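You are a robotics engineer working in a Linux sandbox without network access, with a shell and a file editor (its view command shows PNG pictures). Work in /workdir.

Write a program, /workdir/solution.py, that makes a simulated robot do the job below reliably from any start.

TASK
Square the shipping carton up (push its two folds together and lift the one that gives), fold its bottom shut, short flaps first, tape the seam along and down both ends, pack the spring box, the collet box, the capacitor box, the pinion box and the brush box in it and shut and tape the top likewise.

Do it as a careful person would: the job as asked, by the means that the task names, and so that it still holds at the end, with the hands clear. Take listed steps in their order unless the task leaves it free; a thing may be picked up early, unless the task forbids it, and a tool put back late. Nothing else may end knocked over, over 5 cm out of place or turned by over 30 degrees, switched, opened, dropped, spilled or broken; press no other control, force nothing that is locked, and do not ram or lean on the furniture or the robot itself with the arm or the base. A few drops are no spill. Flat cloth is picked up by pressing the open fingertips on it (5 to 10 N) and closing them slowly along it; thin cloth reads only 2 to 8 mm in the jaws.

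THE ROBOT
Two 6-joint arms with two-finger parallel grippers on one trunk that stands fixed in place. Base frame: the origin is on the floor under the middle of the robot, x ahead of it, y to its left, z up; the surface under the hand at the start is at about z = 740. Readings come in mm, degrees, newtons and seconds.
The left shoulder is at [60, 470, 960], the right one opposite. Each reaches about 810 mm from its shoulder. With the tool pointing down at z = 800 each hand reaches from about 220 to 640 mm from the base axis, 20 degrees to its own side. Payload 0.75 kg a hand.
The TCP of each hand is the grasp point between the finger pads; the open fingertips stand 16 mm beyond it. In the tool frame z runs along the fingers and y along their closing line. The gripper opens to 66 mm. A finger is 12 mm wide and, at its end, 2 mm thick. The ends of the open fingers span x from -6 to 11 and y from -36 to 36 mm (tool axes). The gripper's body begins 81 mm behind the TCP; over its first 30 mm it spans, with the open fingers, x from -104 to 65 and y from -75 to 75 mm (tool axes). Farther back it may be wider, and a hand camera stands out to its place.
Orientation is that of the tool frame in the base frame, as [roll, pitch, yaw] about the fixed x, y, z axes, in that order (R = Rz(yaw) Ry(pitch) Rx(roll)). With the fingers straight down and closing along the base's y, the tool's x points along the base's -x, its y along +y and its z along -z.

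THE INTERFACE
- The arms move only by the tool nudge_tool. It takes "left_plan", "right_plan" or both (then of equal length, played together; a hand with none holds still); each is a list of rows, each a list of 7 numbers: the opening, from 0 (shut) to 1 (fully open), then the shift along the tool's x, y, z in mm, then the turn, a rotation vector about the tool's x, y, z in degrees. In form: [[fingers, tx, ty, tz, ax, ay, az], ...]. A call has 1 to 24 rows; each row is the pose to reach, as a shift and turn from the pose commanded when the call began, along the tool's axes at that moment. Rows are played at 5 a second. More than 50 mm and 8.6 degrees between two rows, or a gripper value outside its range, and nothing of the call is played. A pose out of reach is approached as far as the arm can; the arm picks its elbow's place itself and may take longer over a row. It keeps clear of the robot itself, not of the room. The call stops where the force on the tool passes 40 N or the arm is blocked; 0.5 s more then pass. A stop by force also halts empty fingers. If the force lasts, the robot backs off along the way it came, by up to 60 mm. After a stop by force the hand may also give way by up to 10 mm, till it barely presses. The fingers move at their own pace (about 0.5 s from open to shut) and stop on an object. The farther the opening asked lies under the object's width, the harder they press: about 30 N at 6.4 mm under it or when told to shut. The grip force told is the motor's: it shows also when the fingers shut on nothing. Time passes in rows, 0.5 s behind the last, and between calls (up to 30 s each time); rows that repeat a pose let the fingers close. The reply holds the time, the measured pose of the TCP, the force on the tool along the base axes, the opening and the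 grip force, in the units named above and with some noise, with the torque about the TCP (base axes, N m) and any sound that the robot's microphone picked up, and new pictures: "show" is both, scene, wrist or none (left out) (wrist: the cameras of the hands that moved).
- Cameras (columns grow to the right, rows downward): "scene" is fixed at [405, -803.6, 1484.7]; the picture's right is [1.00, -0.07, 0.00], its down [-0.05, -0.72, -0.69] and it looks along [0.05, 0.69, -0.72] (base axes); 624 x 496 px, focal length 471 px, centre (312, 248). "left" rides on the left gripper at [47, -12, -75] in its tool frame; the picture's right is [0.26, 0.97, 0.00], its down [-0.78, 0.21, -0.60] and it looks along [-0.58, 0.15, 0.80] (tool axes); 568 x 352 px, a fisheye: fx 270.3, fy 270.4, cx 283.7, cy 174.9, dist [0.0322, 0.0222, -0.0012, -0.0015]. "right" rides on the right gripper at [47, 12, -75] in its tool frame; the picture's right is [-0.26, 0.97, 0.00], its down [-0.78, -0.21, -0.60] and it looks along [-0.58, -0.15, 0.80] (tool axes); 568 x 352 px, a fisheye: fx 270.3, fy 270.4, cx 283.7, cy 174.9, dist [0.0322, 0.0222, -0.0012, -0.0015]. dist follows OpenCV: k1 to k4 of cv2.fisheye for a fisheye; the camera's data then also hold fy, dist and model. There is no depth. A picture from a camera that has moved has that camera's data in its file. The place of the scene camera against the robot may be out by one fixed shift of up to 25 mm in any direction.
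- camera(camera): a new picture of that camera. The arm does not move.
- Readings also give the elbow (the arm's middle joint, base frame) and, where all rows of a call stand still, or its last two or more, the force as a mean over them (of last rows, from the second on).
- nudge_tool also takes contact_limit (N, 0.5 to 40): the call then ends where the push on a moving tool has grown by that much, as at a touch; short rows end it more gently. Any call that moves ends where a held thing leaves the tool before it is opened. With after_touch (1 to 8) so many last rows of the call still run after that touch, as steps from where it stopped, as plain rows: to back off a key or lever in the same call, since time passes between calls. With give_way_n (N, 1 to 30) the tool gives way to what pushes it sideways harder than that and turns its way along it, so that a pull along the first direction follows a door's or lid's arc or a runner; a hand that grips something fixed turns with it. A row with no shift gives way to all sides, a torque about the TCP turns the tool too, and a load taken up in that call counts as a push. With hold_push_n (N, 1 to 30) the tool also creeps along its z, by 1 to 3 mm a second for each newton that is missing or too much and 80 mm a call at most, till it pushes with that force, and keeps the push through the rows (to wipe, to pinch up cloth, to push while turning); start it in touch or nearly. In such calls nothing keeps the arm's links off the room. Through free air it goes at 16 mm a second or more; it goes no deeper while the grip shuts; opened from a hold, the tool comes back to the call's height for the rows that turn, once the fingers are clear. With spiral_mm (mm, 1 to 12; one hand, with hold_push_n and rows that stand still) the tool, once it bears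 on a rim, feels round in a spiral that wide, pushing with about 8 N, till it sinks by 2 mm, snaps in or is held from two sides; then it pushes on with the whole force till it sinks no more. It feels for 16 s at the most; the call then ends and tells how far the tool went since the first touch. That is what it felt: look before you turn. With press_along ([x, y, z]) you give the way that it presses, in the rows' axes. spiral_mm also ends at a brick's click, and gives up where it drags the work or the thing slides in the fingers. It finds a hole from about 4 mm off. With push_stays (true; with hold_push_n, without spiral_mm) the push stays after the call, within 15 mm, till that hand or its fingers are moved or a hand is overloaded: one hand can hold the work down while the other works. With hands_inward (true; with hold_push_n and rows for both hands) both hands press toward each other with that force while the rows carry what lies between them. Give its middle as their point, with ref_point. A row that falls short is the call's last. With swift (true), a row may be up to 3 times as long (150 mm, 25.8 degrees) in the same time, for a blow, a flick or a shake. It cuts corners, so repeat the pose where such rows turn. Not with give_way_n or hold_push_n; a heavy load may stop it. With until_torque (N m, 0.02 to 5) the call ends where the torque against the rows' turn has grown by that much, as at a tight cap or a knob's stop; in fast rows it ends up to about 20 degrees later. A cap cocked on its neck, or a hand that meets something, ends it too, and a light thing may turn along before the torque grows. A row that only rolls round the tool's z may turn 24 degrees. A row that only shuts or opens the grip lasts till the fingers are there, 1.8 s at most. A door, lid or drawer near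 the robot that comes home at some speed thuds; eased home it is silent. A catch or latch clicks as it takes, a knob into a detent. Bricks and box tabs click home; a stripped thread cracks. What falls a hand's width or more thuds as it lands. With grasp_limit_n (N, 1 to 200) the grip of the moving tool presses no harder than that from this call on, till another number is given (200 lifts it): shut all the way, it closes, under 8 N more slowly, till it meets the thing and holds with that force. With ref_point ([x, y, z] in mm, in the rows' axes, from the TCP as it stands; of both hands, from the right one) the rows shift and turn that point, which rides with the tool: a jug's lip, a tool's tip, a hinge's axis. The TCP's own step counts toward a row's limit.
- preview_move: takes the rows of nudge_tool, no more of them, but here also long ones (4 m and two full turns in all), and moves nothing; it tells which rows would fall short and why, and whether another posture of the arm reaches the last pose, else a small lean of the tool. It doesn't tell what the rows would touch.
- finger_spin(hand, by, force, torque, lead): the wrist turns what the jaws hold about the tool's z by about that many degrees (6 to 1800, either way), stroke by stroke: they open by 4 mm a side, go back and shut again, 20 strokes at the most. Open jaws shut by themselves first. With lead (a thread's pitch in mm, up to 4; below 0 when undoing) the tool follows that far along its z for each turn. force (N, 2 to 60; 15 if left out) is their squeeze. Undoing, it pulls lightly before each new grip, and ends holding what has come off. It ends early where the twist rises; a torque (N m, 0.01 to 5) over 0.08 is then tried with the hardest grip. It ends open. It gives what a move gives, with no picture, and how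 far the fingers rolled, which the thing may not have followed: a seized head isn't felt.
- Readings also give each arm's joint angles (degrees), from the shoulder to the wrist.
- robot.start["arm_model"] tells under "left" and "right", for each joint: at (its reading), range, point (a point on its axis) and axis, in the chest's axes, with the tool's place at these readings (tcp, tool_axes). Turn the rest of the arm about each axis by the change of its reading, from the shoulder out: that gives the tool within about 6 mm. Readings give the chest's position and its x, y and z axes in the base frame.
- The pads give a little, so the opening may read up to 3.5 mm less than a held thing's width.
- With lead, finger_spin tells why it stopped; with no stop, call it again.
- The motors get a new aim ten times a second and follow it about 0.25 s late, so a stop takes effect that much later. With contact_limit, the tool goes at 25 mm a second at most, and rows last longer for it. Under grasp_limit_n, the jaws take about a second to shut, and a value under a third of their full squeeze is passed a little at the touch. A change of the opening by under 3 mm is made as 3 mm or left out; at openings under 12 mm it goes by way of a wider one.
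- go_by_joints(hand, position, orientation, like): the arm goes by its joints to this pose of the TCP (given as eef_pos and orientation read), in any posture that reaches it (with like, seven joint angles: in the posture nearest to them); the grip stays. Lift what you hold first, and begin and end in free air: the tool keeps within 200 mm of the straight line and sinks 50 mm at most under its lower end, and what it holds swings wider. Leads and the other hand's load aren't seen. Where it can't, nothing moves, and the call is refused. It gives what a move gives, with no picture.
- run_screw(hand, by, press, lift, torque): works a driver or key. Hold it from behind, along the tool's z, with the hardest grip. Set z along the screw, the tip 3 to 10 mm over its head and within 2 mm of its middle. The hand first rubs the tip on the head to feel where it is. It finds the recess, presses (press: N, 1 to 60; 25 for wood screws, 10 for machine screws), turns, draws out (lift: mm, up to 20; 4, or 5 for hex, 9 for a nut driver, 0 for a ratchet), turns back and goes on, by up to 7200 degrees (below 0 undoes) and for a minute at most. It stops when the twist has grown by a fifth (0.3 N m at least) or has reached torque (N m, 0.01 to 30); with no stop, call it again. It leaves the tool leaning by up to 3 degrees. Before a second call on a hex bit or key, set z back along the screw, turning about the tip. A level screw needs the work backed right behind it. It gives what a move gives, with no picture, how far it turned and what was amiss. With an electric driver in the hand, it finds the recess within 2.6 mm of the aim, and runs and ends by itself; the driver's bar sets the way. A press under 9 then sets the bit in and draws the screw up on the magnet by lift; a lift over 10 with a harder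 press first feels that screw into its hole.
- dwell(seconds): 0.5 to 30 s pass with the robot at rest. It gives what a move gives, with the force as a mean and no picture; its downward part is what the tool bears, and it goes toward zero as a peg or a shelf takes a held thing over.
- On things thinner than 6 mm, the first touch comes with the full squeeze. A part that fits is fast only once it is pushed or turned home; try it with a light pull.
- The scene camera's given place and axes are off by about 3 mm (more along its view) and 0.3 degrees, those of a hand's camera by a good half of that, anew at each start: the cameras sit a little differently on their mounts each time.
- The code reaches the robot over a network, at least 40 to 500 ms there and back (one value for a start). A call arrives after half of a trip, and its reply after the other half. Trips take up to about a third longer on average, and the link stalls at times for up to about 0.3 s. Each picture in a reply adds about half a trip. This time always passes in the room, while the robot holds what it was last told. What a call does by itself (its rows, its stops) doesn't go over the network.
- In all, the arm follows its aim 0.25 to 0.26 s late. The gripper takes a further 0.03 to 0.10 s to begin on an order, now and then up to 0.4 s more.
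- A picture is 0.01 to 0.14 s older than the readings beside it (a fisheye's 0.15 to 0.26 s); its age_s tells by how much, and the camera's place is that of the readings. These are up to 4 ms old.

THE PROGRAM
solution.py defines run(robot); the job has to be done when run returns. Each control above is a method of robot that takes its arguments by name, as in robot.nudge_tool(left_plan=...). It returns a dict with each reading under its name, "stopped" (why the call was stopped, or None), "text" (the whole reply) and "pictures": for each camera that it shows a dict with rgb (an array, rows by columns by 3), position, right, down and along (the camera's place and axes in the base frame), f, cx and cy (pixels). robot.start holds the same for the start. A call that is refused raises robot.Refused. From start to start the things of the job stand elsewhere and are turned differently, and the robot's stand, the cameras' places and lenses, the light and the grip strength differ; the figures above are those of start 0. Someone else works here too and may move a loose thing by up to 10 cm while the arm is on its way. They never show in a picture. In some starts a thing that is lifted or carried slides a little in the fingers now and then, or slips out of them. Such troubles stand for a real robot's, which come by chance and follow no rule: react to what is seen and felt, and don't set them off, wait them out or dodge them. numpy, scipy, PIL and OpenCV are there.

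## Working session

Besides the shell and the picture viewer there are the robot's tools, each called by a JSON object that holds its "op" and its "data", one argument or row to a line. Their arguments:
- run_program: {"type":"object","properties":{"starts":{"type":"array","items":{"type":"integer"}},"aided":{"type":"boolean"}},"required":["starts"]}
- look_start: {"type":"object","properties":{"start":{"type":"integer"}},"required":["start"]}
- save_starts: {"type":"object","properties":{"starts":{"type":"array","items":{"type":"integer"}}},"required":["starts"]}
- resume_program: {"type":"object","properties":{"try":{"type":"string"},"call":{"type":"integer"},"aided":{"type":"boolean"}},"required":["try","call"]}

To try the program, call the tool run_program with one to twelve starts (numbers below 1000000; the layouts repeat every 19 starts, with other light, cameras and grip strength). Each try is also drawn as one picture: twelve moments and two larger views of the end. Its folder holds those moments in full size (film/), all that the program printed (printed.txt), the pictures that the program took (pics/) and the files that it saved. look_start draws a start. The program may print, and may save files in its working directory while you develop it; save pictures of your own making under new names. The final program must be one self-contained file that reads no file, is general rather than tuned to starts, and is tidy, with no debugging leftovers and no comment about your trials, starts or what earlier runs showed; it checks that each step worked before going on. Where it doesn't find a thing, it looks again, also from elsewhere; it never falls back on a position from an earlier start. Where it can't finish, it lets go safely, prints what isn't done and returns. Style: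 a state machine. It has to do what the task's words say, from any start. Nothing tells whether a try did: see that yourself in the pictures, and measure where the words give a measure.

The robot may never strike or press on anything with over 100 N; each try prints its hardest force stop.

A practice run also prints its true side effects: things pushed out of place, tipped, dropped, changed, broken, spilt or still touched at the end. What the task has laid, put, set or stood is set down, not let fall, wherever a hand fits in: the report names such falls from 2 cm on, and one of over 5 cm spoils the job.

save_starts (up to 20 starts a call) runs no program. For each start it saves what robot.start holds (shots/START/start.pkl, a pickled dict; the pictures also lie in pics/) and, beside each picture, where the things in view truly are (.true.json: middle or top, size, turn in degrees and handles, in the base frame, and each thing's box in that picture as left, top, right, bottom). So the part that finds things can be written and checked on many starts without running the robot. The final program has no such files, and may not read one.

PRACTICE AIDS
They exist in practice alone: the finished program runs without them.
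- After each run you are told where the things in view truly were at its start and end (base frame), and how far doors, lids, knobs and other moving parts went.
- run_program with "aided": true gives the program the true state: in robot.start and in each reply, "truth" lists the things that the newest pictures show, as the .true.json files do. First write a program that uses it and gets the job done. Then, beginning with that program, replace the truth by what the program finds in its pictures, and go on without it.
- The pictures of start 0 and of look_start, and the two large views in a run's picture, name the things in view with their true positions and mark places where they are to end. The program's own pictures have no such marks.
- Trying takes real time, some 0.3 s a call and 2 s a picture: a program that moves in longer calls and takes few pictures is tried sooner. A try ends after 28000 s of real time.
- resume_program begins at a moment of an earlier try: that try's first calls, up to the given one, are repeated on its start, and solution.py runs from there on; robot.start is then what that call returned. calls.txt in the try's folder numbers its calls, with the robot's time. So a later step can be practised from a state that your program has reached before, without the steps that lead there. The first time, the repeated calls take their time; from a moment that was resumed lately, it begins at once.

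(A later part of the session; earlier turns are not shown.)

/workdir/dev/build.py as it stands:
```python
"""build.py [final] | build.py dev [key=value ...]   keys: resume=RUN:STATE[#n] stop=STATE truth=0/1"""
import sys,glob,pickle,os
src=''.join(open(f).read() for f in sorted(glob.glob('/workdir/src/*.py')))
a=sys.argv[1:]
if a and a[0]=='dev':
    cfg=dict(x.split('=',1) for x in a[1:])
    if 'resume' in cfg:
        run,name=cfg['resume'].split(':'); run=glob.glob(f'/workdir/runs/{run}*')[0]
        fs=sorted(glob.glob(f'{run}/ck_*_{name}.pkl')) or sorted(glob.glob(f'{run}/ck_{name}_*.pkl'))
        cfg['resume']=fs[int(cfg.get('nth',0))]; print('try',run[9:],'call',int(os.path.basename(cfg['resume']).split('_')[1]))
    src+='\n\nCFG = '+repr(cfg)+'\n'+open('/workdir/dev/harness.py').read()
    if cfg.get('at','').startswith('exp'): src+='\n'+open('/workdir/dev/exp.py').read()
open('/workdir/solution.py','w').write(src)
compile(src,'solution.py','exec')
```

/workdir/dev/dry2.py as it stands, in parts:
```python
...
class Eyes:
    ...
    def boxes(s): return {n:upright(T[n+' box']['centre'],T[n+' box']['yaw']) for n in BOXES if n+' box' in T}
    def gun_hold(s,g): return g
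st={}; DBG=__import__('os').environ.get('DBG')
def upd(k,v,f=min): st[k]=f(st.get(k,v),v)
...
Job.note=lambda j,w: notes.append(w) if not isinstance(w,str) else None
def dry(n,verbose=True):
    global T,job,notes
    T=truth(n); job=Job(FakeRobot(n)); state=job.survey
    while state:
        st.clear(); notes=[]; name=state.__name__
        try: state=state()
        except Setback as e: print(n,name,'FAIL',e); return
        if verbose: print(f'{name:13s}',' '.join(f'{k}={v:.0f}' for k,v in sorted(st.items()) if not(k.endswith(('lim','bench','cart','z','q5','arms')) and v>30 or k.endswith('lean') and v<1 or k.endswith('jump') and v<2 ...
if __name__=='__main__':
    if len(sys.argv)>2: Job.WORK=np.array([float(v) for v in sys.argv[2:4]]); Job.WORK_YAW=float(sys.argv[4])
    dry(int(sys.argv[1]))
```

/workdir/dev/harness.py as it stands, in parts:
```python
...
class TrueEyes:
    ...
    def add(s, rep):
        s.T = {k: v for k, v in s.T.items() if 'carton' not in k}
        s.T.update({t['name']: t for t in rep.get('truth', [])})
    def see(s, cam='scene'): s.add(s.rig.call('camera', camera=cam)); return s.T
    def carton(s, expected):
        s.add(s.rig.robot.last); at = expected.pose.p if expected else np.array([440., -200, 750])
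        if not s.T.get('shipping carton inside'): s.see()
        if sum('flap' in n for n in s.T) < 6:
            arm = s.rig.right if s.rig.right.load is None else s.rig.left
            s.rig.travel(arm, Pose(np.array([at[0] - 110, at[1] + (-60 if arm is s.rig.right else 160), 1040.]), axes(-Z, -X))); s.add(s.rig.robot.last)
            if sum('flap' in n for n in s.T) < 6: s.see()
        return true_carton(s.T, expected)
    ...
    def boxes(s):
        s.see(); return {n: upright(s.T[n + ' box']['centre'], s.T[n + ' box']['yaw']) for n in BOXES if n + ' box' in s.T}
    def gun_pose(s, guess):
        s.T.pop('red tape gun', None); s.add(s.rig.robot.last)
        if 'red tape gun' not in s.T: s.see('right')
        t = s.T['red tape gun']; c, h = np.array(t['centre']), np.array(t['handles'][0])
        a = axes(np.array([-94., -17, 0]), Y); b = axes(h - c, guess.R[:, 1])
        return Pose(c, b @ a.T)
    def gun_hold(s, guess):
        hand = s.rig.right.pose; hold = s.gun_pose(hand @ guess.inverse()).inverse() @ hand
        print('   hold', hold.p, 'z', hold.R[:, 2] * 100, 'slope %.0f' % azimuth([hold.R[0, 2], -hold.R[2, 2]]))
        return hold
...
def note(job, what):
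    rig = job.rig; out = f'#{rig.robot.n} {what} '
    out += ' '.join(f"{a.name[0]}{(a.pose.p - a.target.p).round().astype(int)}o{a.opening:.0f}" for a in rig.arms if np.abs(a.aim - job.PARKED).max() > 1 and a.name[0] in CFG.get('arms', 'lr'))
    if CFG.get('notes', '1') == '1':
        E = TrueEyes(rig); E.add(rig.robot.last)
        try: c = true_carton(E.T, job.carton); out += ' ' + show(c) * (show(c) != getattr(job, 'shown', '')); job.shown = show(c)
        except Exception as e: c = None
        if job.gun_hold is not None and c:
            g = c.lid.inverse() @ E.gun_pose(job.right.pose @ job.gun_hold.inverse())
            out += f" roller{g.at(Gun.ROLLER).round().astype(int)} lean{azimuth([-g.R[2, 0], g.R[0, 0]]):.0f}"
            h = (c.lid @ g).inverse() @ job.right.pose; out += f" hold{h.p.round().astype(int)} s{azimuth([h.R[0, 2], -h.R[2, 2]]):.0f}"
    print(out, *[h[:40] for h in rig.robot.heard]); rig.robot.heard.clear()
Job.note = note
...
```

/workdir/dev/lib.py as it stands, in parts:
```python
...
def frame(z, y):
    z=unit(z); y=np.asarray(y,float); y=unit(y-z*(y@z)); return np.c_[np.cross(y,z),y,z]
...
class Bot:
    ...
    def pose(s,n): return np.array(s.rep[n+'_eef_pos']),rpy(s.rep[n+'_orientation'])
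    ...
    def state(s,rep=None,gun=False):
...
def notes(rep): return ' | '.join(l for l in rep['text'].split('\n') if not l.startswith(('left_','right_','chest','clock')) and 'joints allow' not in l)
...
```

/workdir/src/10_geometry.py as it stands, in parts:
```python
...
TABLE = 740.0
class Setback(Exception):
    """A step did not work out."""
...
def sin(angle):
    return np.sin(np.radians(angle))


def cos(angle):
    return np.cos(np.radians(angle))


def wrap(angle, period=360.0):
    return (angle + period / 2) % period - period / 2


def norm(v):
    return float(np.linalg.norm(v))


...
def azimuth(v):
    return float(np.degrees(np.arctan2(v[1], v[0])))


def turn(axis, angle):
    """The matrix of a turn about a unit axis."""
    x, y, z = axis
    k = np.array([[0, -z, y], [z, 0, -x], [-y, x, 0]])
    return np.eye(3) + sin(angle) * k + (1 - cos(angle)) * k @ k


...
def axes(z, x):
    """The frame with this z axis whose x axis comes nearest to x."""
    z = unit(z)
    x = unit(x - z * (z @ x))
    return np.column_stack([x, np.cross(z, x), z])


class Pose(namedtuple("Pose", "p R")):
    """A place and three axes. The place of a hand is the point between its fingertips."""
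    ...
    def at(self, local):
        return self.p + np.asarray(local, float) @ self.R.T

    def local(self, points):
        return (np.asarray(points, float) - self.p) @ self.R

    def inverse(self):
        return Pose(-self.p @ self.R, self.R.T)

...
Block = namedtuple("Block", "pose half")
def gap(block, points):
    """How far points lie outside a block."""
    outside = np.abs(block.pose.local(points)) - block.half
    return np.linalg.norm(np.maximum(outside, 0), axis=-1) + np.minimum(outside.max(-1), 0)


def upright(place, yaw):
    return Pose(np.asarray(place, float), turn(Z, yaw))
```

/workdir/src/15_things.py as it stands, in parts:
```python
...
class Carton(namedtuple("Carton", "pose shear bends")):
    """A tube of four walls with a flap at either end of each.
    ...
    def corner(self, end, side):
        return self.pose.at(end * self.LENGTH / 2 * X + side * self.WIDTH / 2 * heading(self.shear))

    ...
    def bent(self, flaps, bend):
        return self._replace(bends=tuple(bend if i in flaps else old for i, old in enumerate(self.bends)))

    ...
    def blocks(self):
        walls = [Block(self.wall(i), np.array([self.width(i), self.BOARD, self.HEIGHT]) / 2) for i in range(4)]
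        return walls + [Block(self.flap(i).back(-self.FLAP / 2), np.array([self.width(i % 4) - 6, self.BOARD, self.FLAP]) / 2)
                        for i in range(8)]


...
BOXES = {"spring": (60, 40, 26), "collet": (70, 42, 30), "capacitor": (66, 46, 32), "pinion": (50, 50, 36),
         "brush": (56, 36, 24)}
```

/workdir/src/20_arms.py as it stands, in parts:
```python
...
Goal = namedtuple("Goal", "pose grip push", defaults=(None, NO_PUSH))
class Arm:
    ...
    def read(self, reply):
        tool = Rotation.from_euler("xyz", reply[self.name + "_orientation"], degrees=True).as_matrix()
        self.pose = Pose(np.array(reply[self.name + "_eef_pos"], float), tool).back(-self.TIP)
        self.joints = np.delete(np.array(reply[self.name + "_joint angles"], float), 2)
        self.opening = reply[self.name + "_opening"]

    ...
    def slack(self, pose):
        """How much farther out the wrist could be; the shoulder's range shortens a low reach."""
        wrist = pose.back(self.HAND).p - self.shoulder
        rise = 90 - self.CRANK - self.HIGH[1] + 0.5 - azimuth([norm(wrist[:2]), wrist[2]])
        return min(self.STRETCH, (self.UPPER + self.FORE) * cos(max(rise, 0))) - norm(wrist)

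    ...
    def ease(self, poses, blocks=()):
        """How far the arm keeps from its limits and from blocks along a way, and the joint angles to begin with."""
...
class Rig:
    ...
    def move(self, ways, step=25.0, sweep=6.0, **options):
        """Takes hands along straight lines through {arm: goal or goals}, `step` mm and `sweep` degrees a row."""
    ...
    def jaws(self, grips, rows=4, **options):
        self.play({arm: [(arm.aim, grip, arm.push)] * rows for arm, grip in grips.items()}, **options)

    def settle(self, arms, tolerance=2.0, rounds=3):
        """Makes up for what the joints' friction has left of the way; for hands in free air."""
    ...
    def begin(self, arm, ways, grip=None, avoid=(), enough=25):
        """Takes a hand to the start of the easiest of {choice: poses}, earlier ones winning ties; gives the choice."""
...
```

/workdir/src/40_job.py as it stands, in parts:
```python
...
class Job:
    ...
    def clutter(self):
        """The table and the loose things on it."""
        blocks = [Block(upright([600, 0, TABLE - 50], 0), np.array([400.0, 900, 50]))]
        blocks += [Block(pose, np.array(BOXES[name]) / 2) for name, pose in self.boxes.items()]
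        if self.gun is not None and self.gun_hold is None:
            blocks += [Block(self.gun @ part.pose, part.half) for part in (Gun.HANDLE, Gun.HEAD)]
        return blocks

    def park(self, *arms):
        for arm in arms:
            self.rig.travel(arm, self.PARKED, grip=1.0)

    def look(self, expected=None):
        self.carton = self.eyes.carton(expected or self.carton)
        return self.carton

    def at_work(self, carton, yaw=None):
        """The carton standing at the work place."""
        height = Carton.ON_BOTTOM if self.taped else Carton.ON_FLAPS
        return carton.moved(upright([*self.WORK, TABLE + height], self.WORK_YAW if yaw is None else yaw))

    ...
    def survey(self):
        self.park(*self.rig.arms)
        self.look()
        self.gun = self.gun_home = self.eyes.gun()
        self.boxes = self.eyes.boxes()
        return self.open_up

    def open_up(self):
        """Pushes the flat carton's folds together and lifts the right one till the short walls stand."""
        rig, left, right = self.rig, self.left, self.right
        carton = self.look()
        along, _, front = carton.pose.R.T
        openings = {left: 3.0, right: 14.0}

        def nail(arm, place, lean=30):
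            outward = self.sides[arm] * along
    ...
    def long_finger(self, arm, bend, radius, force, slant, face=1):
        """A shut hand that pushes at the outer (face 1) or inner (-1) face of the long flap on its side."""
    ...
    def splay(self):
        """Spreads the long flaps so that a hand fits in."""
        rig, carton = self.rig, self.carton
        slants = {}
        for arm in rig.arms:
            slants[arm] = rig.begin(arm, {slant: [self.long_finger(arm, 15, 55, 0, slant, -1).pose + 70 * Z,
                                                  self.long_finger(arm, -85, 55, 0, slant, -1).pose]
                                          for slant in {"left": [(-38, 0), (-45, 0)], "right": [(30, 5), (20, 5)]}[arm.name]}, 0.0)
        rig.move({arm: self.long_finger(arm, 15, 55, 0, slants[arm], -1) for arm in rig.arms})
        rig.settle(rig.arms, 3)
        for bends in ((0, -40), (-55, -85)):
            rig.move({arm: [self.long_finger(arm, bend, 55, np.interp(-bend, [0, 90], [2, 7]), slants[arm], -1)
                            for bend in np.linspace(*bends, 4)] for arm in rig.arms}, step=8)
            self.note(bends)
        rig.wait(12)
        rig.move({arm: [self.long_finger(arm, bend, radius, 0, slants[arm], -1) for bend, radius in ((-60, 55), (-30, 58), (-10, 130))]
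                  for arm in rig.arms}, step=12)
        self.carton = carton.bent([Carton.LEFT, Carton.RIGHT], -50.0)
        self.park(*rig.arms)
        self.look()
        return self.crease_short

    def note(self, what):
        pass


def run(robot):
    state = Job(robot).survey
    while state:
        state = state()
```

```bash
cd /workdir && python - <<'EOF'
s=open('src/40_job.py').read()
a=s.index("    def open_up(self):")
s=s[:a]+'''    # ---- the boxes

    SLOTS = {"collet": (-50, 32), "capacitor": (50, 32), "spring": (-68, -33), "pinion": (0, -32), "brush": (69, -33)}

    def box_grip(self, name, quarter, lean, skew=0):
        """The hand's pose in a box's frame; the wrist leans away from the camera's side."""
        return Pose((BOXES[name][2] / 2 - 15) * Z, turn(Z, 90 * quarter + skew) @ axes(X * sin(lean) - Z * cos(lean), X))

    def box_grips(self, name, leans):
        """The grips that fit a box, the plainer ones first."""
        quarters = [q for q in (0, 2, 1, 3) if BOXES[name][1 - q % 2] <= 56]
        return sorted(itertools.product(quarters, leans, (0, 12, -12)),
                      key=lambda g: abs(g[1]) + 2 * abs(g[2]) + 3 * BOXES[name][1 - g[0] % 2])

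    def rate_grip(self, arm, name, box, grip, carton):
        """How easily a hand takes a box that lies so, or sets it down there."""
        hand = box @ self.box_grip(name, *grip)
        if arm.slack(hand) < 0:
            return -99.0
        others = [Block(pose, np.array(BOXES[other]) / 2) for other, pose in self.boxes.items() if other != name]
        spread = min(BOXES[name][1 - grip[0] % 2] + 24, 66) / 2
        fingers = hand.at([[x * (6 + 0.4 * back), y * (spread + 3 + 0.3 * back), -back]
                           for x in (-1, 0, 1) for y in (-1, 1) for back in (0, 15, 30, 60)])
        room = min(gap(block, fingers).min() for block in others + carton.blocks())
        return min(3 * room, arm.ease([hand + 70 * Z, hand], self.clutter() + carton.blocks())[0], 12)

    def best_grip(self, arm, name, box, carton, leans=(0, 12, -12, 24, -24, 35, -35)):
        best = -99.0, None
        for grip in self.box_grips(name, leans):
            best = max(best, (self.rate_grip(arm, name, box, grip, carton), grip), key=lambda pair: pair[0])
            if best[0] >= 12:
                break
        return best

    def pick(self, arm, name, grip):
        """Takes a box off the table; gives the hand's pose in the box's frame."""
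        rig, width = self.rig, BOXES[name][1 - grip[0] % 2]
        hand = self.boxes[name] @ self.box_grip(name, *grip)
        rig.begin(arm, {0: [hand + 75 * Z, hand]}, min((width + 24) / 66, 1))
        self.boxes[name] = self.eyes.box(name, arm, self.boxes[name])
        hand = self.boxes[name] @ self.box_grip(name, *grip)
        rig.move({arm: hand + 28 * Z})
        rig.settle([arm])
        rig.move({arm: hand}, step=10)
        rig.jaws({arm: 0.0})
        self.note(("picked", name, grip))
        hold = self.box_grip(name, *grip[:2])
        del self.boxes[name]
        arm.cargo = np.array([[*hold.inverse().p, 42]])
        rig.move({arm: hand + 80 * Z}, step=15)
        return hold

    def set_down(self, arm, name, hand, height):
        """Lowers the held box from a height till it stands, and lets go."""
        rig = self.rig
        rig.move({arm: hand + 22 * Z}, step=18)
        rig.settle([arm])
        rig.move({arm: Goal(hand, push=-2 * Z)}, step=6)
        self.note(("down", name))
        rig.jaws({arm: (arm.opening + 11) / 66}, 3)
        arm.cargo = np.zeros((0, 4))
        rig.move({arm: hand + height * Z}, step=18)

    def shift_box(self, name, places, wanted=lambda box: True):
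        """Moves a box to the first of the places where it is free and wanted, by whichever arm can."""
        size = np.array(BOXES[name])
        others = [Block(pose, np.array(BOXES[other]) / 2) for other, pose in self.boxes.items() if other != name]
        places = [np.r_[place, TABLE + size[2] / 2] for place in places]
        places = [place for place in places if min(gap(block, place) for block in others + self.carton.blocks()) > norm(size[:2]) / 2 + 12]
        for arm in self.rig.arms:
            rating, grip = self.best_grip(arm, name, self.boxes[name], self.carton)
            for place, yaw in itertools.product(places if rating > 0 else [], range(0, 360, 20)):
                box = upright(place, yaw)
                if self.rate_grip(arm, name, box, grip[:2], self.carton) > 6 and wanted(box):
                    hand = box @ self.pick(arm, name, grip)
                    self.rig.begin(arm, {0: [hand + 80 * Z, hand]})
                    self.set_down(arm, name, hand, 70)
                    self.boxes[name] = box
                    self.boxes[name] = self.eyes.box(name, arm, box)
                    self.park(arm)
                    return True
        return False

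    def in_the_way(self, name, box):
        """Whether a box lies where the carton or a hand needs room, or could not be fetched later."""
        flat, open_carton = self.carton, self.at_work(self.carton, taped=1).bent([Carton.LEFT, Carton.RIGHT], -55.0)._replace(shear=90.0)
        fold = upright(flat.corner(-1, -1), flat.yaw)
        zones = [Block(upright([*self.WORK, TABLE], -55), np.array([185.0, 125, 60])), Block(fold, np.array([85.0, 45, 60])),
                 Block(upright(flat.pose.p, flat.yaw), np.array([195.0, 150, 60]))]
        outline = box.at(np.array([[1, 1, 0], [1, -1, 0], [-1, 1, 0], [-1, -1, 0]]) * BOXES[name] / 2)
        return min(gap(zone, outline).min() for zone in zones) < 0 or self.best_grip(self.left, name, box, open_carton)[0] < 3

    def clear(self):
        """Moves the boxes that are in the way to the left."""
        grid = sorted(itertools.product(range(350, 561, 30), range(-30, 331, 30)), key=lambda p: norm(np.subtract(p, [420, 250])))
        for name in sorted(self.boxes, key=lambda n: -self.boxes[n].p[1]):
            if self.in_the_way(name, self.boxes[name]):
                if not (self.shift_box(name, grid, lambda box: not self.in_the_way(name, box))
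                        or self.shift_box(name, grid, lambda box: self.best_grip(self.left, name, box, self.carton)[0] > 6)):
                    raise Setback(f"the {name} box cannot be moved out of the way")
                return self.clear
        return self.open_up

    def pack(self):
        """Packs one box with the right hand, or has the left one pass a box to it."""
        rig, arm, relay = self.rig, self.right, self.WORK + [-75, 215]
        if not self.boxes:
            self.park(arm)
            return self.crease_short

        def leans(name):
            return [np.degrees(np.arcsin((abs(self.SLOTS[name][0]) - 20) / 117))]

        names = sorted(self.boxes, key=lambda n: norm(self.boxes[n].p[:2] - relay))
        for name in names:
            rating, grip = self.best_grip(arm, name, self.boxes[name], self.carton, leans(name))
            if rating > 3 and grip[0] % 2 == 0:
                break
        else:
            name = names[0]
            places = sorted((relay + step for step in itertools.product((0, 15, 30), range(-30, 61, 15))), key=lambda p: norm(p - relay))
            self.park(arm)
            if not self.shift_box(name, places, lambda box: self.best_grip(arm, name, box, self.carton, leans(name))[0] > 9):
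                raise Setback(f"the {name} box cannot be passed to the right hand")
            return self.pack
        hold = self.pick(arm, name, grip)
        along, across = self.SLOTS[name]

        def hand(facing):
            floor = -Carton.ON_BOTTOM + Carton.BOARD * (1 + (abs(along) > 0))
            place = np.array([along, across, floor + BOXES[name][2] / 2])
            return self.carton.pose @ Pose(place, turn(Z, facing - 90 * grip[0])) @ hold

        facings = [0, 180] if along == 0 else [0 if along > 0 else 180]
        facing = rig.begin(arm, {f: [hand(f) + 190 * Z, hand(f)] for f in facings})
        self.look()
        rig.move({arm: hand(facing) + 180 * Z})
        rig.settle([arm])
        self.set_down(arm, name, hand(facing), 180)
        return self.pack

'''+s[a:]
s=s.replace("        return self.open_up\n\n    # ---- the boxes","        return self.clear\n\n    # ---- the boxes")
s=s.replace('''    def at_work(self, carton, yaw=None):
        """The carton standing at the work place."""
        height = Carton.ON_BOTTOM if self.taped else Carton.ON_FLAPS''','''    def at_work(self, carton, yaw=None, taped=0):
        """The carton standing at the work place."""
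        height = Carton.ON_BOTTOM if self.taped or taped else Carton.ON_FLAPS''')
s=s.replace('''        self.carton = carton.bent([Carton.LEFT, Carton.RIGHT], -50.0)
        self.park(*rig.arms)
        self.look()
        return self.crease_short''','''        self.carton = carton.bent([Carton.LEFT, Carton.RIGHT], -58.0)
        self.park(*rig.arms)
        self.look()
        return self.pack''')
s=s.replace("for bends in ((0, -40), (-55, -85)):","for bends in ((0, -40), (-55, -98)):").replace("self.long_finger(arm, -85, 55, 0, slant, -1).pose]","self.long_finger(arm, -98, 55, 0, slant, -1).pose]")
open('src/40_job.py','w').write(s)
s=open('dev/harness.py').read()
s=s.replace("    def gun_pose(s, guess):","""    def box(s, name, arm, guess):
        s.T.pop(name + ' box', None); s.add(s.rig.robot.last)
        if name + ' box' not in s.T: s.see(arm.name)
        t = s.T[name + ' box']; return upright(t['centre'], azimuth(guess.R[:, 0]) + wrap(t['yaw'] - azimuth(guess.R[:, 0]), 90 if name == 'pinion' else 180))
    def gun_pose(s, guess):""")
s=s.replace("    print(out, *[h[:40]","""        if isinstance(what, tuple) and what[1:2] and str(what[1]) + ' box' in E.T and c and what[0] == 'down':
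            t = E.T[what[1] + ' box']; out += f" box{c.pose.local(t['centre']).round().astype(int)} y{wrap(t['yaw'] - c.yaw, 90):.0f} t{t.get('tilt')}"
    print(out, *[h[:40]""")
open('dev/harness.py','w').write(s)
s=open('dev/dry2.py').read()
s=s.replace("    def gun_hold(s,g): return g","    def gun_hold(s,g): return g\n    def box(s,n,a,g): return g")
s=s.replace("        st.clear(); notes=[]; name=state.__name__","        st.clear(); notes=[]; name=state.__name__; t0=__import__('time').process_time()")
s=s.replace("notes[:2])","[tuple(round(v) if isinstance(v,float) else v for v in x) if isinstance(x,tuple) else x for x in notes[:2]],f'{__import__(\"time\").process_time()-t0:.0f}s')")
open('dev/dry2.py','w').write(s)
EOF
cd dev && python dry2.py 18
```

```text
< truncated: earlier output is in /tmp/bash_jobs.1000/1dce71ed0d1c/stdout >
, 'pinion')] 0s
pack          llim=22 lz=-24 [('picked', 'pinion', (0, 0, 0)), ('down', 'pinion')] 0s
pack          llim=22 lz=-24 [('picked', 'pinion', (0, 0, 0)), ('down', 'pinion')] 0s
pack          llim=22 lz=-24 [('picked', 'pinion', (0, 0, 0)), ('down', 'pinion')] 0s
pack          llim=22 lz=-24 [('picked', 'pinion', (0, 0, 0)), ('down', 'pinion')] 0s
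pack          llim=22 lz=-24 [('picked', 'pinion', (0, 0, 0)), ('down', 'pinion')] 0s
pack          llim=22 lz=-24 [('picked', 'pinion', (0, 0, 0)), ('down', 'pinion')] 0s
pack          llim=22 lz=-24 [('picked', 'pinion', (0, 0, 0)), ('down', 'pinion')] 0s
pack          llim=22 lz=-24 [('picked', 'pinion', (0, 0, 0)), ('down', 'pinion')] 0s
pack          llim=22 lz=-24 [('picked', 'pinion', (0, 0, 0)), ('down', 'pinion')] 0s
pack          llim=22 lz=-24 [('picked', 'pinion', (0, 0, 0)), ('down', 'pinion')] 0s
pack          llim=22 lz=-24 [('picked', 'pinion', (0, 0, 0)), ('down', 'pinion')] 0s
pack          llim=22 lz=-24 [('picked', 'pinion', (0, 0, 0)), ('down', 'pinion')] 0s
pack          llim=22 lz=-24 [('picked', 'pinion', (0, 0, 0)), ('down', 'pinion')] 0s
pack          llim=22 lz=-24 [('picked', 'pinion', (0, 0, 0)), ('down', 'pinion')] 0s
pack          llim=22 lz=-24 [('picked', 'pinion', (0, 0, 0)), ('down', 'pinion')] 0s
pack          llim=22 lz=-24 [('picked', 'pinion', (0, 0, 0)), ('down', 'pinion')] 0s
pack          llim=22 lz=-24 [('picked', 'pinion', (0, 0, 0)), ('down', 'pinion')] 0s
pack          llim=22 lz=-24 [('picked', 'pinion', (0, 0, 0)), ('down', 'pinion')] 0s
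pack          llim=22 lz=-24 [('picked', 'pinion', (0, 0, 0)), ('down', 'pinion')] 0s
pack          llim=22 lz=-24 [('picked', 'pinion', (0, 0, 0)), ('down', 'pinion')] 0s
pack          llim=22 lz=-24 [('picked', 'pinion', (0, 0, 0)), ('down', 'pinion')] 0s
pack          llim=22 lz=-24 [('picked', 'pinion', (0, 0, 0)), ('down', 'pinion')] 0s
pack          llim=22 lz=-24 [('picked', 'pinion', (0, 0, 0)), ('down', 'pinion')] 0s
pack          llim=22 lz=-24 [('picked', 'pinion', (0, 0, 0)), ('down', 'pinion')] 0s
pack          llim=22 lz=-24 [('picked', 'pinion', (0, 0, 0)), ('down', 'pinion')] 0s
pack          llim=22 lz=-24 [('picked', 'pinion', (0, 0, 0)), ('down', 'pinion')] 0s
pack          llim=22 lz=-24 [('picked', 'pinion', (0, 0, 0)), ('down', 'pinion')] 0s
pack          llim=22 lz=-24 [('picked', 'pinion', (0, 0, 0)), ('down', 'pinion')] 0s
pack          llim=22 lz=-24 [('picked', 'pinion', (0, 0, 0)), ('down', 'pinion')] 0s
pack          llim=22 lz=-24 [('picked', 'pinion', (0, 0, 0)), ('down', 'pinion')] 0s
pack          llim=22 lz=-24 [('picked', 'pinion', (0, 0, 0)), ('down', 'pinion')] 0s
pack          llim=22 lz=-24 [('picked', 'pinion', (0, 0, 0)), ('down', 'pinion')] 0s
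pack          llim=22 lz=-24 [('picked', 'pinion', (0, 0, 0)), ('down', 'pinion')] 0s
pack          llim=22 lz=-24 [('picked', 'pinion', (0, 0, 0)), ('down', 'pinion')] 0s
pack          llim=22 lz=-24 [('picked', 'pinion', (0, 0, 0)), ('down', 'pinion')] 0s
pack          llim=22 lz=-24 [('picked', 'pinion', (0, 0, 0)), ('down', 'pinion')] 0s
pack          llim=22 lz=-24 [('picked', 'pinion', (0, 0, 0)), ('down', 'pinion')] 0s
pack          llim=22 lz=-24 [('picked', 'pinion', (0, 0, 0)), ('down', 'pinion')] 0s
pack          llim=22 lz=-24 [('picked', 'pinion', (0, 0, 0)), ('down', 'pinion')] 0s
pack          llim=22 lz=-24 [('picked', 'pinion', (0, 0, 0)), ('down', 'pinion')] 0s
pack          llim=22 lz=-24 [('picked', 'pinion', (0, 0, 0)), ('down', 'pinion')] 0s
pack          llim=22 lz=-24 [('picked', 'pinion', (0, 0, 0)), ('down', 'pinion')] 0s
pack          llim=22 lz=-24 [('picked', 'pinion', (0, 0, 0)), ('down', 'pinion')] 0s
pack          llim=22 lz=-24 [('picked', 'pinion', (0, 0, 0)), ('down', 'pinion')] 0s
pack          llim=22 lz=-24 [('picked', 'pinion', (0, 0, 0)), ('down', 'pinion')] 0s
pack          llim=22 lz=-24 [('picked', 'pinion', (0, 0, 0)), ('down', 'pinion')] 0s
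pack          llim=22 lz=-24
Still running in the background as job /tmp/bash_jobs.1000/1dce71ed0d1c (pid 7029).
```

```bash
kill -- -$(cat /tmp/bash_jobs.1000/1dce71ed0d1c/pid); cd /workdir && python - <<'EOF'
s=open('src/40_job.py').read()
s=s.replace('''    def box_grips(self, name, leans):
        """The grips that fit a box, the plainer ones first."""
        quarters = [q for q in (0, 2, 1, 3) if BOXES[name][1 - q % 2] <= 56]
''','''    def box_grips(self, name, packing):
        """The grips that fit a box, the plainer ones first; to pack it, the hand has to lean clear of the short flaps."""
        quarters = [q for q in (0, 2, 1, 3) if BOXES[name][1 - q % 2] <= (BOXES[name][1] if packing else 56)]
        leans = [round(np.degrees(np.arcsin((abs(self.SLOTS[name][0]) - 20) / 117)))] if packing else (0, 12, -12, 24, -24, 35, -35)
''')
s=s.replace("def best_grip(self, arm, name, box, carton, leans=(0, 12, -12, 24, -24, 35, -35)):","def best_grip(self, arm, name, box, carton, packing=False):")
s=s.replace("for grip in self.box_grips(name, leans):","for grip in self.box_grips(name, packing):")
s=s.replace('''        def leans(name):
            return [np.degrees(np.arcsin((abs(self.SLOTS[name][0]) - 20) / 117))]

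''','')
s=s.replace("self.carton, leans(name))","self.carton, True)").replace("if rating > 3 and grip[0] % 2 == 0:","if rating > 3:")
open('src/40_job.py','w').write(s)
s=open('dev/dry2.py').read()
s=s.replace("    while state:\n","    for _ in range(45):\n        if not state: break\n").replace("def dry(n,verbose=True):","def dry(n,verbose=True,only=None):").replace("        if verbose:","        if verbose and (not only or name in only):")
s=s.replace("    dry(int(sys.argv[1]))","    for n in sys.argv[1].split(','): print('start',n); dry(int(n),only=__import__('os').environ.get('ONLY'))")
open('dev/dry2.py','w').write(s)
EOF
cd dev && ONLY="clear pack" timeout 300 python dry2.py 18 | cut -c1-170
```

```text
start 18
clear         llim=22 lz=-26 [('picked', 'capacitor', (0, 0, 0)), ('down', 'capacitor')] 0s
clear          [] 0s
pack          llim=22 lz=-26 [('picked', 'capacitor', (0, 0, 0)), ('down', 'capacitor')] 0s
pack          rcart=12 rlim=5 rz=-18 [('picked', 'capacitor', (0, 15, 0)), ('down', 'capacitor')] 0s
pack          llim=21 lz=-29 [('picked', 'spring', (0, 0, 0)), ('down', 'spring')] 0s
pack          rbench=24 rcart=1 rlim=8 rz=-21 [('picked', 'spring', (0, 24, 0)), ('down', 'spring')] 0s
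pack          llim=21 lz=-27 [('picked', 'collet', (0, 0, 0)), ('down', 'collet')] 0s
pack          rcart=10 rlim=5 rz=-19 [('picked', 'collet', (0, 15, 0)), ('down', 'collet')] 0s
pack          llim=9 lz=-24 [('picked', 'pinion', (0, 0, 0)), ('down', 'pinion')] 0s
pack          rcart=13 rlim=8 rz=-20 [('picked', 'pinion', (3, -10, 0)), ('down', 'pinion')] 0s
pack          llim=10 lz=-30 [('picked', 'brush', (0, 0, 0)), ('down', 'brush')] 0s
pack          rbench=22 rcart=-1 rlim=8 rz=-22 [('picked', 'brush', (0, 25, 0)), ('down', 'brush')] 0s
pack           [] 0s
```

```bash
cd /workdir && sed -i 's/return Pose((BOXES\[name\]\[2\] \/ 2 - 15) \* Z/return Pose((BOXES[name][2] \/ 2 - 13) * Z/' src/40_job.py && python dev/build.py dev resume=080:splay stop=crease_short
```

```text
try runs/080_start18 call 248
```

{"op": "resume_program", "data": {
  "try": "runs/080_start18",
  "call": 248,
  "aided": true
}}

```text
start 18: the program ran to its end; ended at 1416 s after 219 calls; force stops 0; side effects: none; picture: runs/081_start18/film.png
truly, at the start (base frame, mm): shipping carton middle [463.0, -45.0, 742.0], turned -90.0 degrees; spring box middle [440.0, 269.0, 753.0], turned -82.0 degrees; shipping carton inside top [421.0, -45.0, 818.0], turned -90.0 degrees; collet box middle [370.0, 283.0, 755.0], turned -106.0 degrees; capacitor box middle [462.0, 148.0, 756.0], turned -169.0 degrees; pinion box middle [515.0, 281.0, 758.0], turned -7.0 degrees; brush box middle [593.0, 277.0, 752.0], turned 98.0 degrees; shipping carton front bottom flap middle [377.0, -44.0, 742.0], turned to 0.0 degrees (shut 90.0, open 0.0); shipping carton back bottom flap middle [376.0, -194.0, 751.0], turned to 0.0 degrees (shut 90.0, open 0.0); shipping carton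 left bottom flap middle [381.0, -9.0, 748.0], turned to 0.0 degrees (shut 90.0, open 0.0); shipping carton right bottom flap middle [380.0, -229.0, 744.0], turned to -0.0 degrees (shut 90.0, open 0.0); shipping carton left wall middle [463.0, -10.0, 748.0], turned to 2.0 degrees (shut 90.0, open 0.0); shipping carton back wall middle [462.0, -195.0, 751.0], turned to 178.0 degrees (shut 90.0, open 0.0); shipping carton right wall middle [462.0, -230.0, 744.0], turned to 2.0 degrees (shut 90.0, open 0.0); shipping carton front top flap middle [550.0, -45.0, 742.0], turned to 0.0 degrees (shut 90.0, open 0.0); shipping carton left top flap middle [546.0, -10.0, 748.0], turned to 0.0 degrees (shut 90.0, open 0.0)
truly, at the end (base frame, mm): shipping carton middle [485.0, -123.0, 791.0], turned -54.0 degrees; spring box middle [363.0, -132.0, 761.0], turned 120.0 degrees; shipping carton inside top [423.0, -168.0, 749.0], turned -54.0 degrees; collet box middle [418.0, -116.0, 763.0], turned 130.0 degrees; capacitor box middle [480.0, -191.0, 764.0], turned -60.0 degrees; pinion box middle [407.0, -182.0, 762.0], turned 119.0 degrees; brush box middle [444.0, -242.0, 760.0], turned -52.0 degrees; shipping carton back top flap middle [337.0, -237.0, 857.0], turned to -60.0 degrees (shut 90.0, open 0.0); shipping carton right top flap middle [490.0, -261.0, 873.0], turned to -0.0 degrees (shut 90.0, open 0.0)
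truly, parts that move: shipping carton front bottom flap turns from 90 (shut) to 0 (open) degrees: 0 at the start, 0 to 90.1 on the way, 89.9 at the end; shipping carton back bottom flap turns from 90 (shut) to 0 (open) degrees: 0 at the start, 0 to 89.6 on the way, 89.4 at the end; shipping carton left bottom flap turns from 90 (shut) to 0 (open) degrees: 0 at the start, 0 to 89.8 on the way, 89.7 at the end; shipping carton right bottom flap turns from 90 (shut) to 0 (open) degrees: -0 at the start, -0 to 89.8 on the way, 89.7 at the end; shipping carton left wall turns from 90 (shut) to 0 (open) degrees: 2 at the start, 2 to 87.9 on the way, 87.9 at the end; shipping carton back wall turns from 90 (shut) to 0 (open) degrees: 178 at the start, 92.1 to 178 on the way, 92.1 at the end; shipping carton right wall turns from 90 (shut) to 0 (open) degrees: 2 at the start, 2 to 87.9 on the way, 87.9 at the end; shipping carton front top flap turns from 90 (shut) to 0 (open) degrees: 0 at the start, -95.1 to 1.1 on the way, -54.9 at the end
#265 t=863 pack C[ 437 -150  790] y-45 t1 w92 b-0/-56/2/-60
#274 ('picked', 'capacitor', (0, 0, 0)) l[0 1 0]o45 C[ 437 -150  791] y-45 t1 w92 b-0/-56/2/-60
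#283 ('down', 'capacitor') l[1 1 2]o45 C[ 437 -150  790] y-45 t0 w92 b-0/-56/2/-60 box[-193   97  -33] y-45 t1
== #287 t=923 pack C[ 437 -150  790] y-45 t1 w92 b-0/-56/2/-60
#296 ('picked', 'capacitor', (0, 15, 0)) r[0 0 0]o44 
#304 ('down', 'capacitor') r[2 0 2]o44 C[ 441 -147  791] y-44 t1 w92 b-0/-64/2/-60 box[ 52  25 -25] y-3 t0
== #306 t=969 pack C[ 437 -150  790] y-46 t0 w92 b-0/-56/2/-60
#314 ('picked', 'spring', (0, 0, 0)) l[0 0 0]o39 C[ 445 -143  791] y-45 t0 w92 b-0/-56/1/-59
#321 ('down', 'spring') l[-1  1  2]o39 C[ 445 -143  790] y-45 t0 w92 b-0/-56/1/-59 box[-194   86  -37] y43 t0
== #325 t=1028 pack C[ 437 -150  790] y-46 t0 w92 b-0/-56/2/-60
#333 ('picked', 'spring', (0, 24, 0)) r[ 0  1 -1]o39 
#344 ('down', 'spring') r[-2  1  2]o39 C[ 442 -145  791] y-44 t1 w92 b-0/-55/1/-87 box[-68 -28 -21] y-2 t3
== #346 t=1085 pack C[ 445 -143  791] y-45 t0 w92 b-0/-56/1/-59
#353 ('picked', 'collet', (0, 0, 0)) l[-1  1  0]o41 C[ 433 -150  790] y-42 t0 w92 b-0/-55/1/-60
#360 ('down', 'collet') l[0 1 2]o41  box[-184  111  -35] y40 t0
== #364 t=1139 pack C[ 445 -143  791] y-45 t0 w92 b-0/-56/1/-59
#372 ('picked', 'collet', (0, 15, 0)) r[-1 -1 -2]o41 
#384 ('down', 'collet') r[2 1 4]o41 C[ 435 -147  792] y-42 t2 w92 b-0/-65/1/-60 box[-48  30 -20] y-1 t3
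== #386 t=1197 pack C[ 433 -150  791] y-42 t0 w92 b-0/-55/1/-60
#394 ('picked', 'pinion', (0, 0, 0)) l[-1  1 -1]o50 C[ 439 -142  790] y-43 t0 w92 b-0/-56/1/-59
#399 ('down', 'pinion') l[-2  2  1]o50  box[-185   98  -32] y44 t0
== #403 t=1248 pack C[ 433 -150  791] y-42 t0 w92 b-0/-55/1/-60
#413 ('picked', 'pinion', (2, -10, 12)) r[0 1 3]o52 
#424 ('down', 'pinion') r[-1 -2  1]o52 C[ 434 -151  791] y-47 t1 w92 b-0/-56/1/-59 box[  0 -24 -28] y-7 t1
== #426 t=1300 pack C[ 439 -142  790] y-43 t1 w92 b-0/-56/1/-59
#435 ('picked', 'brush', (0, 0, 0)) l[-2  2 -3]o35 C[ 428 -156  790] y-46 t0 w92 b-0/-55/1/-59
#442 ('down', 'brush') l[0 1 0]o35 C[ 428 -156  791] y-47 t0 w92 b-0/-55/1/-59 box[-195  102  -39] y-44 t1
== #446 t=1358 pack C[ 439 -142  790] y-43 t1 w92 b-0/-56/1/-59
#454 ('picked', 'brush', (0, 25, 0)) r[-1 -3 -4]o35 
#463 ('down', 'brush') r[0 0 7]o35 C[ 427 -160  792] y-49 t1 w92 b-0/-55/1/-89 box[ 71 -31 -19] y2 t1
== #465 t=1407 pack C[ 428 -156  791] y-47 t0 w92 b-0/-55/1/-59
== #467 t=1416 crease_short C[ 428 -156  791] y-47 t0 w92 b-0/-55/1/-59
```

```bash
cd /workdir && python - <<'EOF'
s=open('src/40_job.py').read()
s=s.replace('''        return Pose((BOXES[name][2] / 2 - 13) * Z, turn(Z, 90 * quarter + skew) @ axes(X * sin(lean) - Z * cos(lean), X))''',
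'''        place = np.array([-min(max(lean - 5, 0), 10) * (quarter % 2 == 0), 0, BOXES[name][2] / 2 - 13])
        return Pose(np.zeros(3), turn(Z, 90 * quarter + skew)) @ Pose(place, axes(X * sin(lean) - Z * cos(lean), X))''')
s=s.replace('''        leans = [round(np.degrees(np.arcsin((abs(self.SLOTS[name][0]) - 20) / 117)))] if packing else''','''        leans = self.SLOTS[name][2:] if packing else''')
s=s.replace('''    SLOTS = {"collet": (-50, 32), "capacitor": (50, 32), "spring": (-68, -33), "pinion": (0, -32), "brush": (69, -33)}''',
'''    SLOTS = {"collet": (-50, 33, 11), "capacitor": (50, 33, 11), "spring": (-68, -34, 19), "pinion": (0, -33, -10),
             "brush": (69, -34, 19)}''')
s=s.replace("along, across = self.SLOTS[name]\n","along, across, _ = self.SLOTS[name]\n")
s=s.replace('''floor + BOXES[name][2] / 2])
            return self.carton.pose @ Pose(place, turn(Z, facing - 90 * grip[0])) @ hold''','''floor + BOXES[name][2] / 2 + 3])
            return self.carton.pose @ Pose(place, turn(X, 7 * np.sign(across)) @ turn(Z, facing - 90 * grip[0])) @ hold''')
open('src/40_job.py','w').write(s)
EOF
python dev/build.py dev resume=081:crease_short notes=1
```

```text
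try runs/081_start18 call 467
```

{"op": "resume_program", "data": {
  "try": "runs/081_start18",
  "call": 467,
  "aided": true
}}

```text
start 18: the program crashed; ended at 1593 s after 48 calls; force stops 1, the hardest at 41 N; side effects: sp carton front top is still touched; sp carton back top is still touched; picture: runs/082_start18/film.png
truly, at the start (base frame, mm): shipping carton middle [463.0, -45.0, 742.0], turned -90.0 degrees; spring box middle [440.0, 269.0, 753.0], turned -82.0 degrees; shipping carton inside top [421.0, -45.0, 818.0], turned -90.0 degrees; collet box middle [370.0, 283.0, 755.0], turned -106.0 degrees; capacitor box middle [462.0, 148.0, 756.0], turned -169.0 degrees; pinion box middle [515.0, 281.0, 758.0], turned -7.0 degrees; brush box middle [593.0, 277.0, 752.0], turned 98.0 degrees; shipping carton front bottom flap middle [377.0, -44.0, 742.0], turned to 0.0 degrees (shut 90.0, open 0.0); shipping carton back bottom flap middle [376.0, -194.0, 751.0], turned to 0.0 degrees (shut 90.0, open 0.0); shipping carton left bottom flap middle [381.0, -9.0, 748.0], turned to 0.0 degrees (shut 90.0, open 0.0); shipping carton right bottom flap middle [380.0, -229.0, 744.0], turned to -0.0 degrees (shut 90.0, open 0.0); shipping carton left wall middle [463.0, -10.0, 748.0], turned to 2.0 degrees (shut 90.0, open 0.0); shipping carton back wall middle [462.0, -195.0, 751.0], turned to 178.0 degrees (shut 90.0, open 0.0); shipping carton right wall middle [462.0, -230.0, 744.0], turned to 2.0 degrees (shut 90.0, open 0.0); shipping carton front top flap middle [550.0, -45.0, 742.0], turned to 0.0 degrees (shut 90.0, open 0.0); shipping carton left top flap middle [546.0, -10.0, 748.0], turned to 0.0 degrees (shut 90.0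, open 0.0)
truly, at the end (base frame, mm): shipping carton middle [457.0, -124.0, 790.0], turned -27.0 degrees; spring box middle [349.0, -185.0, 760.0], turned 144.0 degrees; shipping carton inside top [422.0, -192.0, 748.0], turned -27.0 degrees; collet box middle [393.0, -146.0, 762.0], turned 157.0 degrees; capacitor box middle [484.0, -183.0, 763.0], turned -35.0 degrees; pinion box middle [412.0, -209.0, 761.0], turned 144.0 degrees; brush box middle [473.0, -244.0, 759.0], turned -26.0 degrees; shipping carton front top flap middle [445.0, -148.0, 865.0], turned to 45.3 degrees (shut 90.0, open 0.0); shipping carton left top flap middle [357.0, -159.0, 836.0], turned to 86.5 degrees (shut 90.0, open 0.0); shipping carton back top flap middle [389.0, -259.0, 876.0], turned to 3.5 degrees (shut 90.0, open 0.0); shipping carton right top flap middle [488.0, -226.0, 836.0], turned to 86.5 degrees (shut 90.0, open 0.0); shipping carton left wall middle [323.0, -142.0, 790.0], turned to 89.9 degrees (shut 90.0, open 0.0); shipping carton back wall middle [387.0, -261.0, 790.0], turned to 90.1 degrees (shut 90.0, open 0.0); shipping carton front bottom flap middle [440.0, -158.0, 742.0], turned to 90.0 degrees (shut 90.0, open 0.0); shipping carton left bottom flap middle [357.0, -159.0, 745.0], turned to 89.7 degrees (shut 90.0, open 0.0); shipping carton back bottom flap middle [405.0, -227.0, 742.0], turned to 90.0 degrees (shut 90.0, open 0.0)
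truly, parts that move: shipping carton front bottom flap turns from 90 (shut) to 0 (open) degrees: 0 at the start, 0 to 90 on the way, 90 at the end; shipping carton back bottom flap turns from 90 (shut) to 0 (open) degrees: 0 at the start, 0 to 90 on the way, 90 at the end; shipping carton left bottom flap turns from 90 (shut) to 0 (open) degrees: 0 at the start, 0 to 89.7 on the way, 89.7 at the end; shipping carton right bottom flap turns from 90 (shut) to 0 (open) degrees: -0 at the start, -0 to 89.7 on the way, 89.7 at the end; shipping carton left wall turns from 90 (shut) to 0 (open) degrees: 2 at the start, 2 to 89.9 on the way, 89.9 at the end; shipping carton back wall turns from 90 (shut) to 0 (open) degrees: 178 at the start, 90.1 to 178 on the way, 90.1 at the end; shipping carton right wall turns from 90 (shut) to 0 (open) degrees: 2 at the start, 2 to 87.9 on the way, 87.9 at the end; shipping carton front top flap turns from 90 (shut) to 0 (open) degrees: 0 at the start, -95.1 to 45.4 on the way, 45.3 at the end
== #467 t=1416 crease_short C[ 428 -156  791] y-47 t0 w92 b-0/-55/1/-59
#471 (0, 0, -1) r[ 1 -1  3]o46 C[ 425 -170  791] y-54 t0 w92 b-0/-55/1/-60
#474 rolled r[ 0 -2 -4]o2 C[ 425 -170  791] y-54 t0 w92 b-0/-55/56/-60
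#479 (0, 0, 1) r[ 0 -1  3]o46 C[ 426 -169  790] y-55 t0 w92 b-0/-55/32/-60
#482 rolled r[-1  7  3]o3 C[ 426 -169  790] y-55 t0 w92 b55/-55/32/-60
== #490 t=1495 fold_short C[ 426 -169  790] y-55 t0 w92 b30/-55/32/-60
#497 deep l[ 5 -2  7]o0 r[-7 10 -1]o0 C[ 426 -169  790] y-55 t0 w92 b136/-55/138/-60
== #505 t=1563 fold_long C[ 425 -168  790] y-55 t0 w92 b82/-55/84/-60
#509 [(-45, 15), (35, 20)] l[-1 -2 10]o0 r[2 0 0]o0 C[ 425 -168  790] y-55 t0 w92 b82/-55/84/-60
#514 (-54.900000000000006, 30) l[-10   3 -19]o0 r[-1 10  2]o0 C[ 425 -179  790] y-34 t0 w90 b87/38/87/49
!! STOP 515 stopped in row 8 (right hand): the force on the tool passed its limit at 41 N (the readings are from after the stop); the commanded pose is now the measured one
Traceback (most recent call last):
  File "solution.py", line 1287, in run
    state = state()
  File "solution.py", line 935, in fold_long
    rig.move({arm: [self.long_finger(arm, bend, 55, np.interp(bend, [0, 90], [2, 9]), slants[arm])
    ~~~~~~~~^^^^^^^^^^^^^^^^^^^^^^^^^^^^^^^^^^^^^^^^^^^^^^^^^^^^^^^^^^^^^^^^^^^^^^^^^^^^^^^^^^^^^^
  File "solution.py", line 429, in move
    self.play(tracks, **options)
    ~~~~~~~~~^^^^^^^^^^^^^^^^^^^
  File "solution.py", line 400, in play
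    raise Blocked(reply["stopped"] or "the arms would meet")
<run_path>.Blocked: stopped in row 8 (right hand): the force on the tool passed its limit at 41 N (the readings are from after the stop); the commanded pose is now the measured one
```

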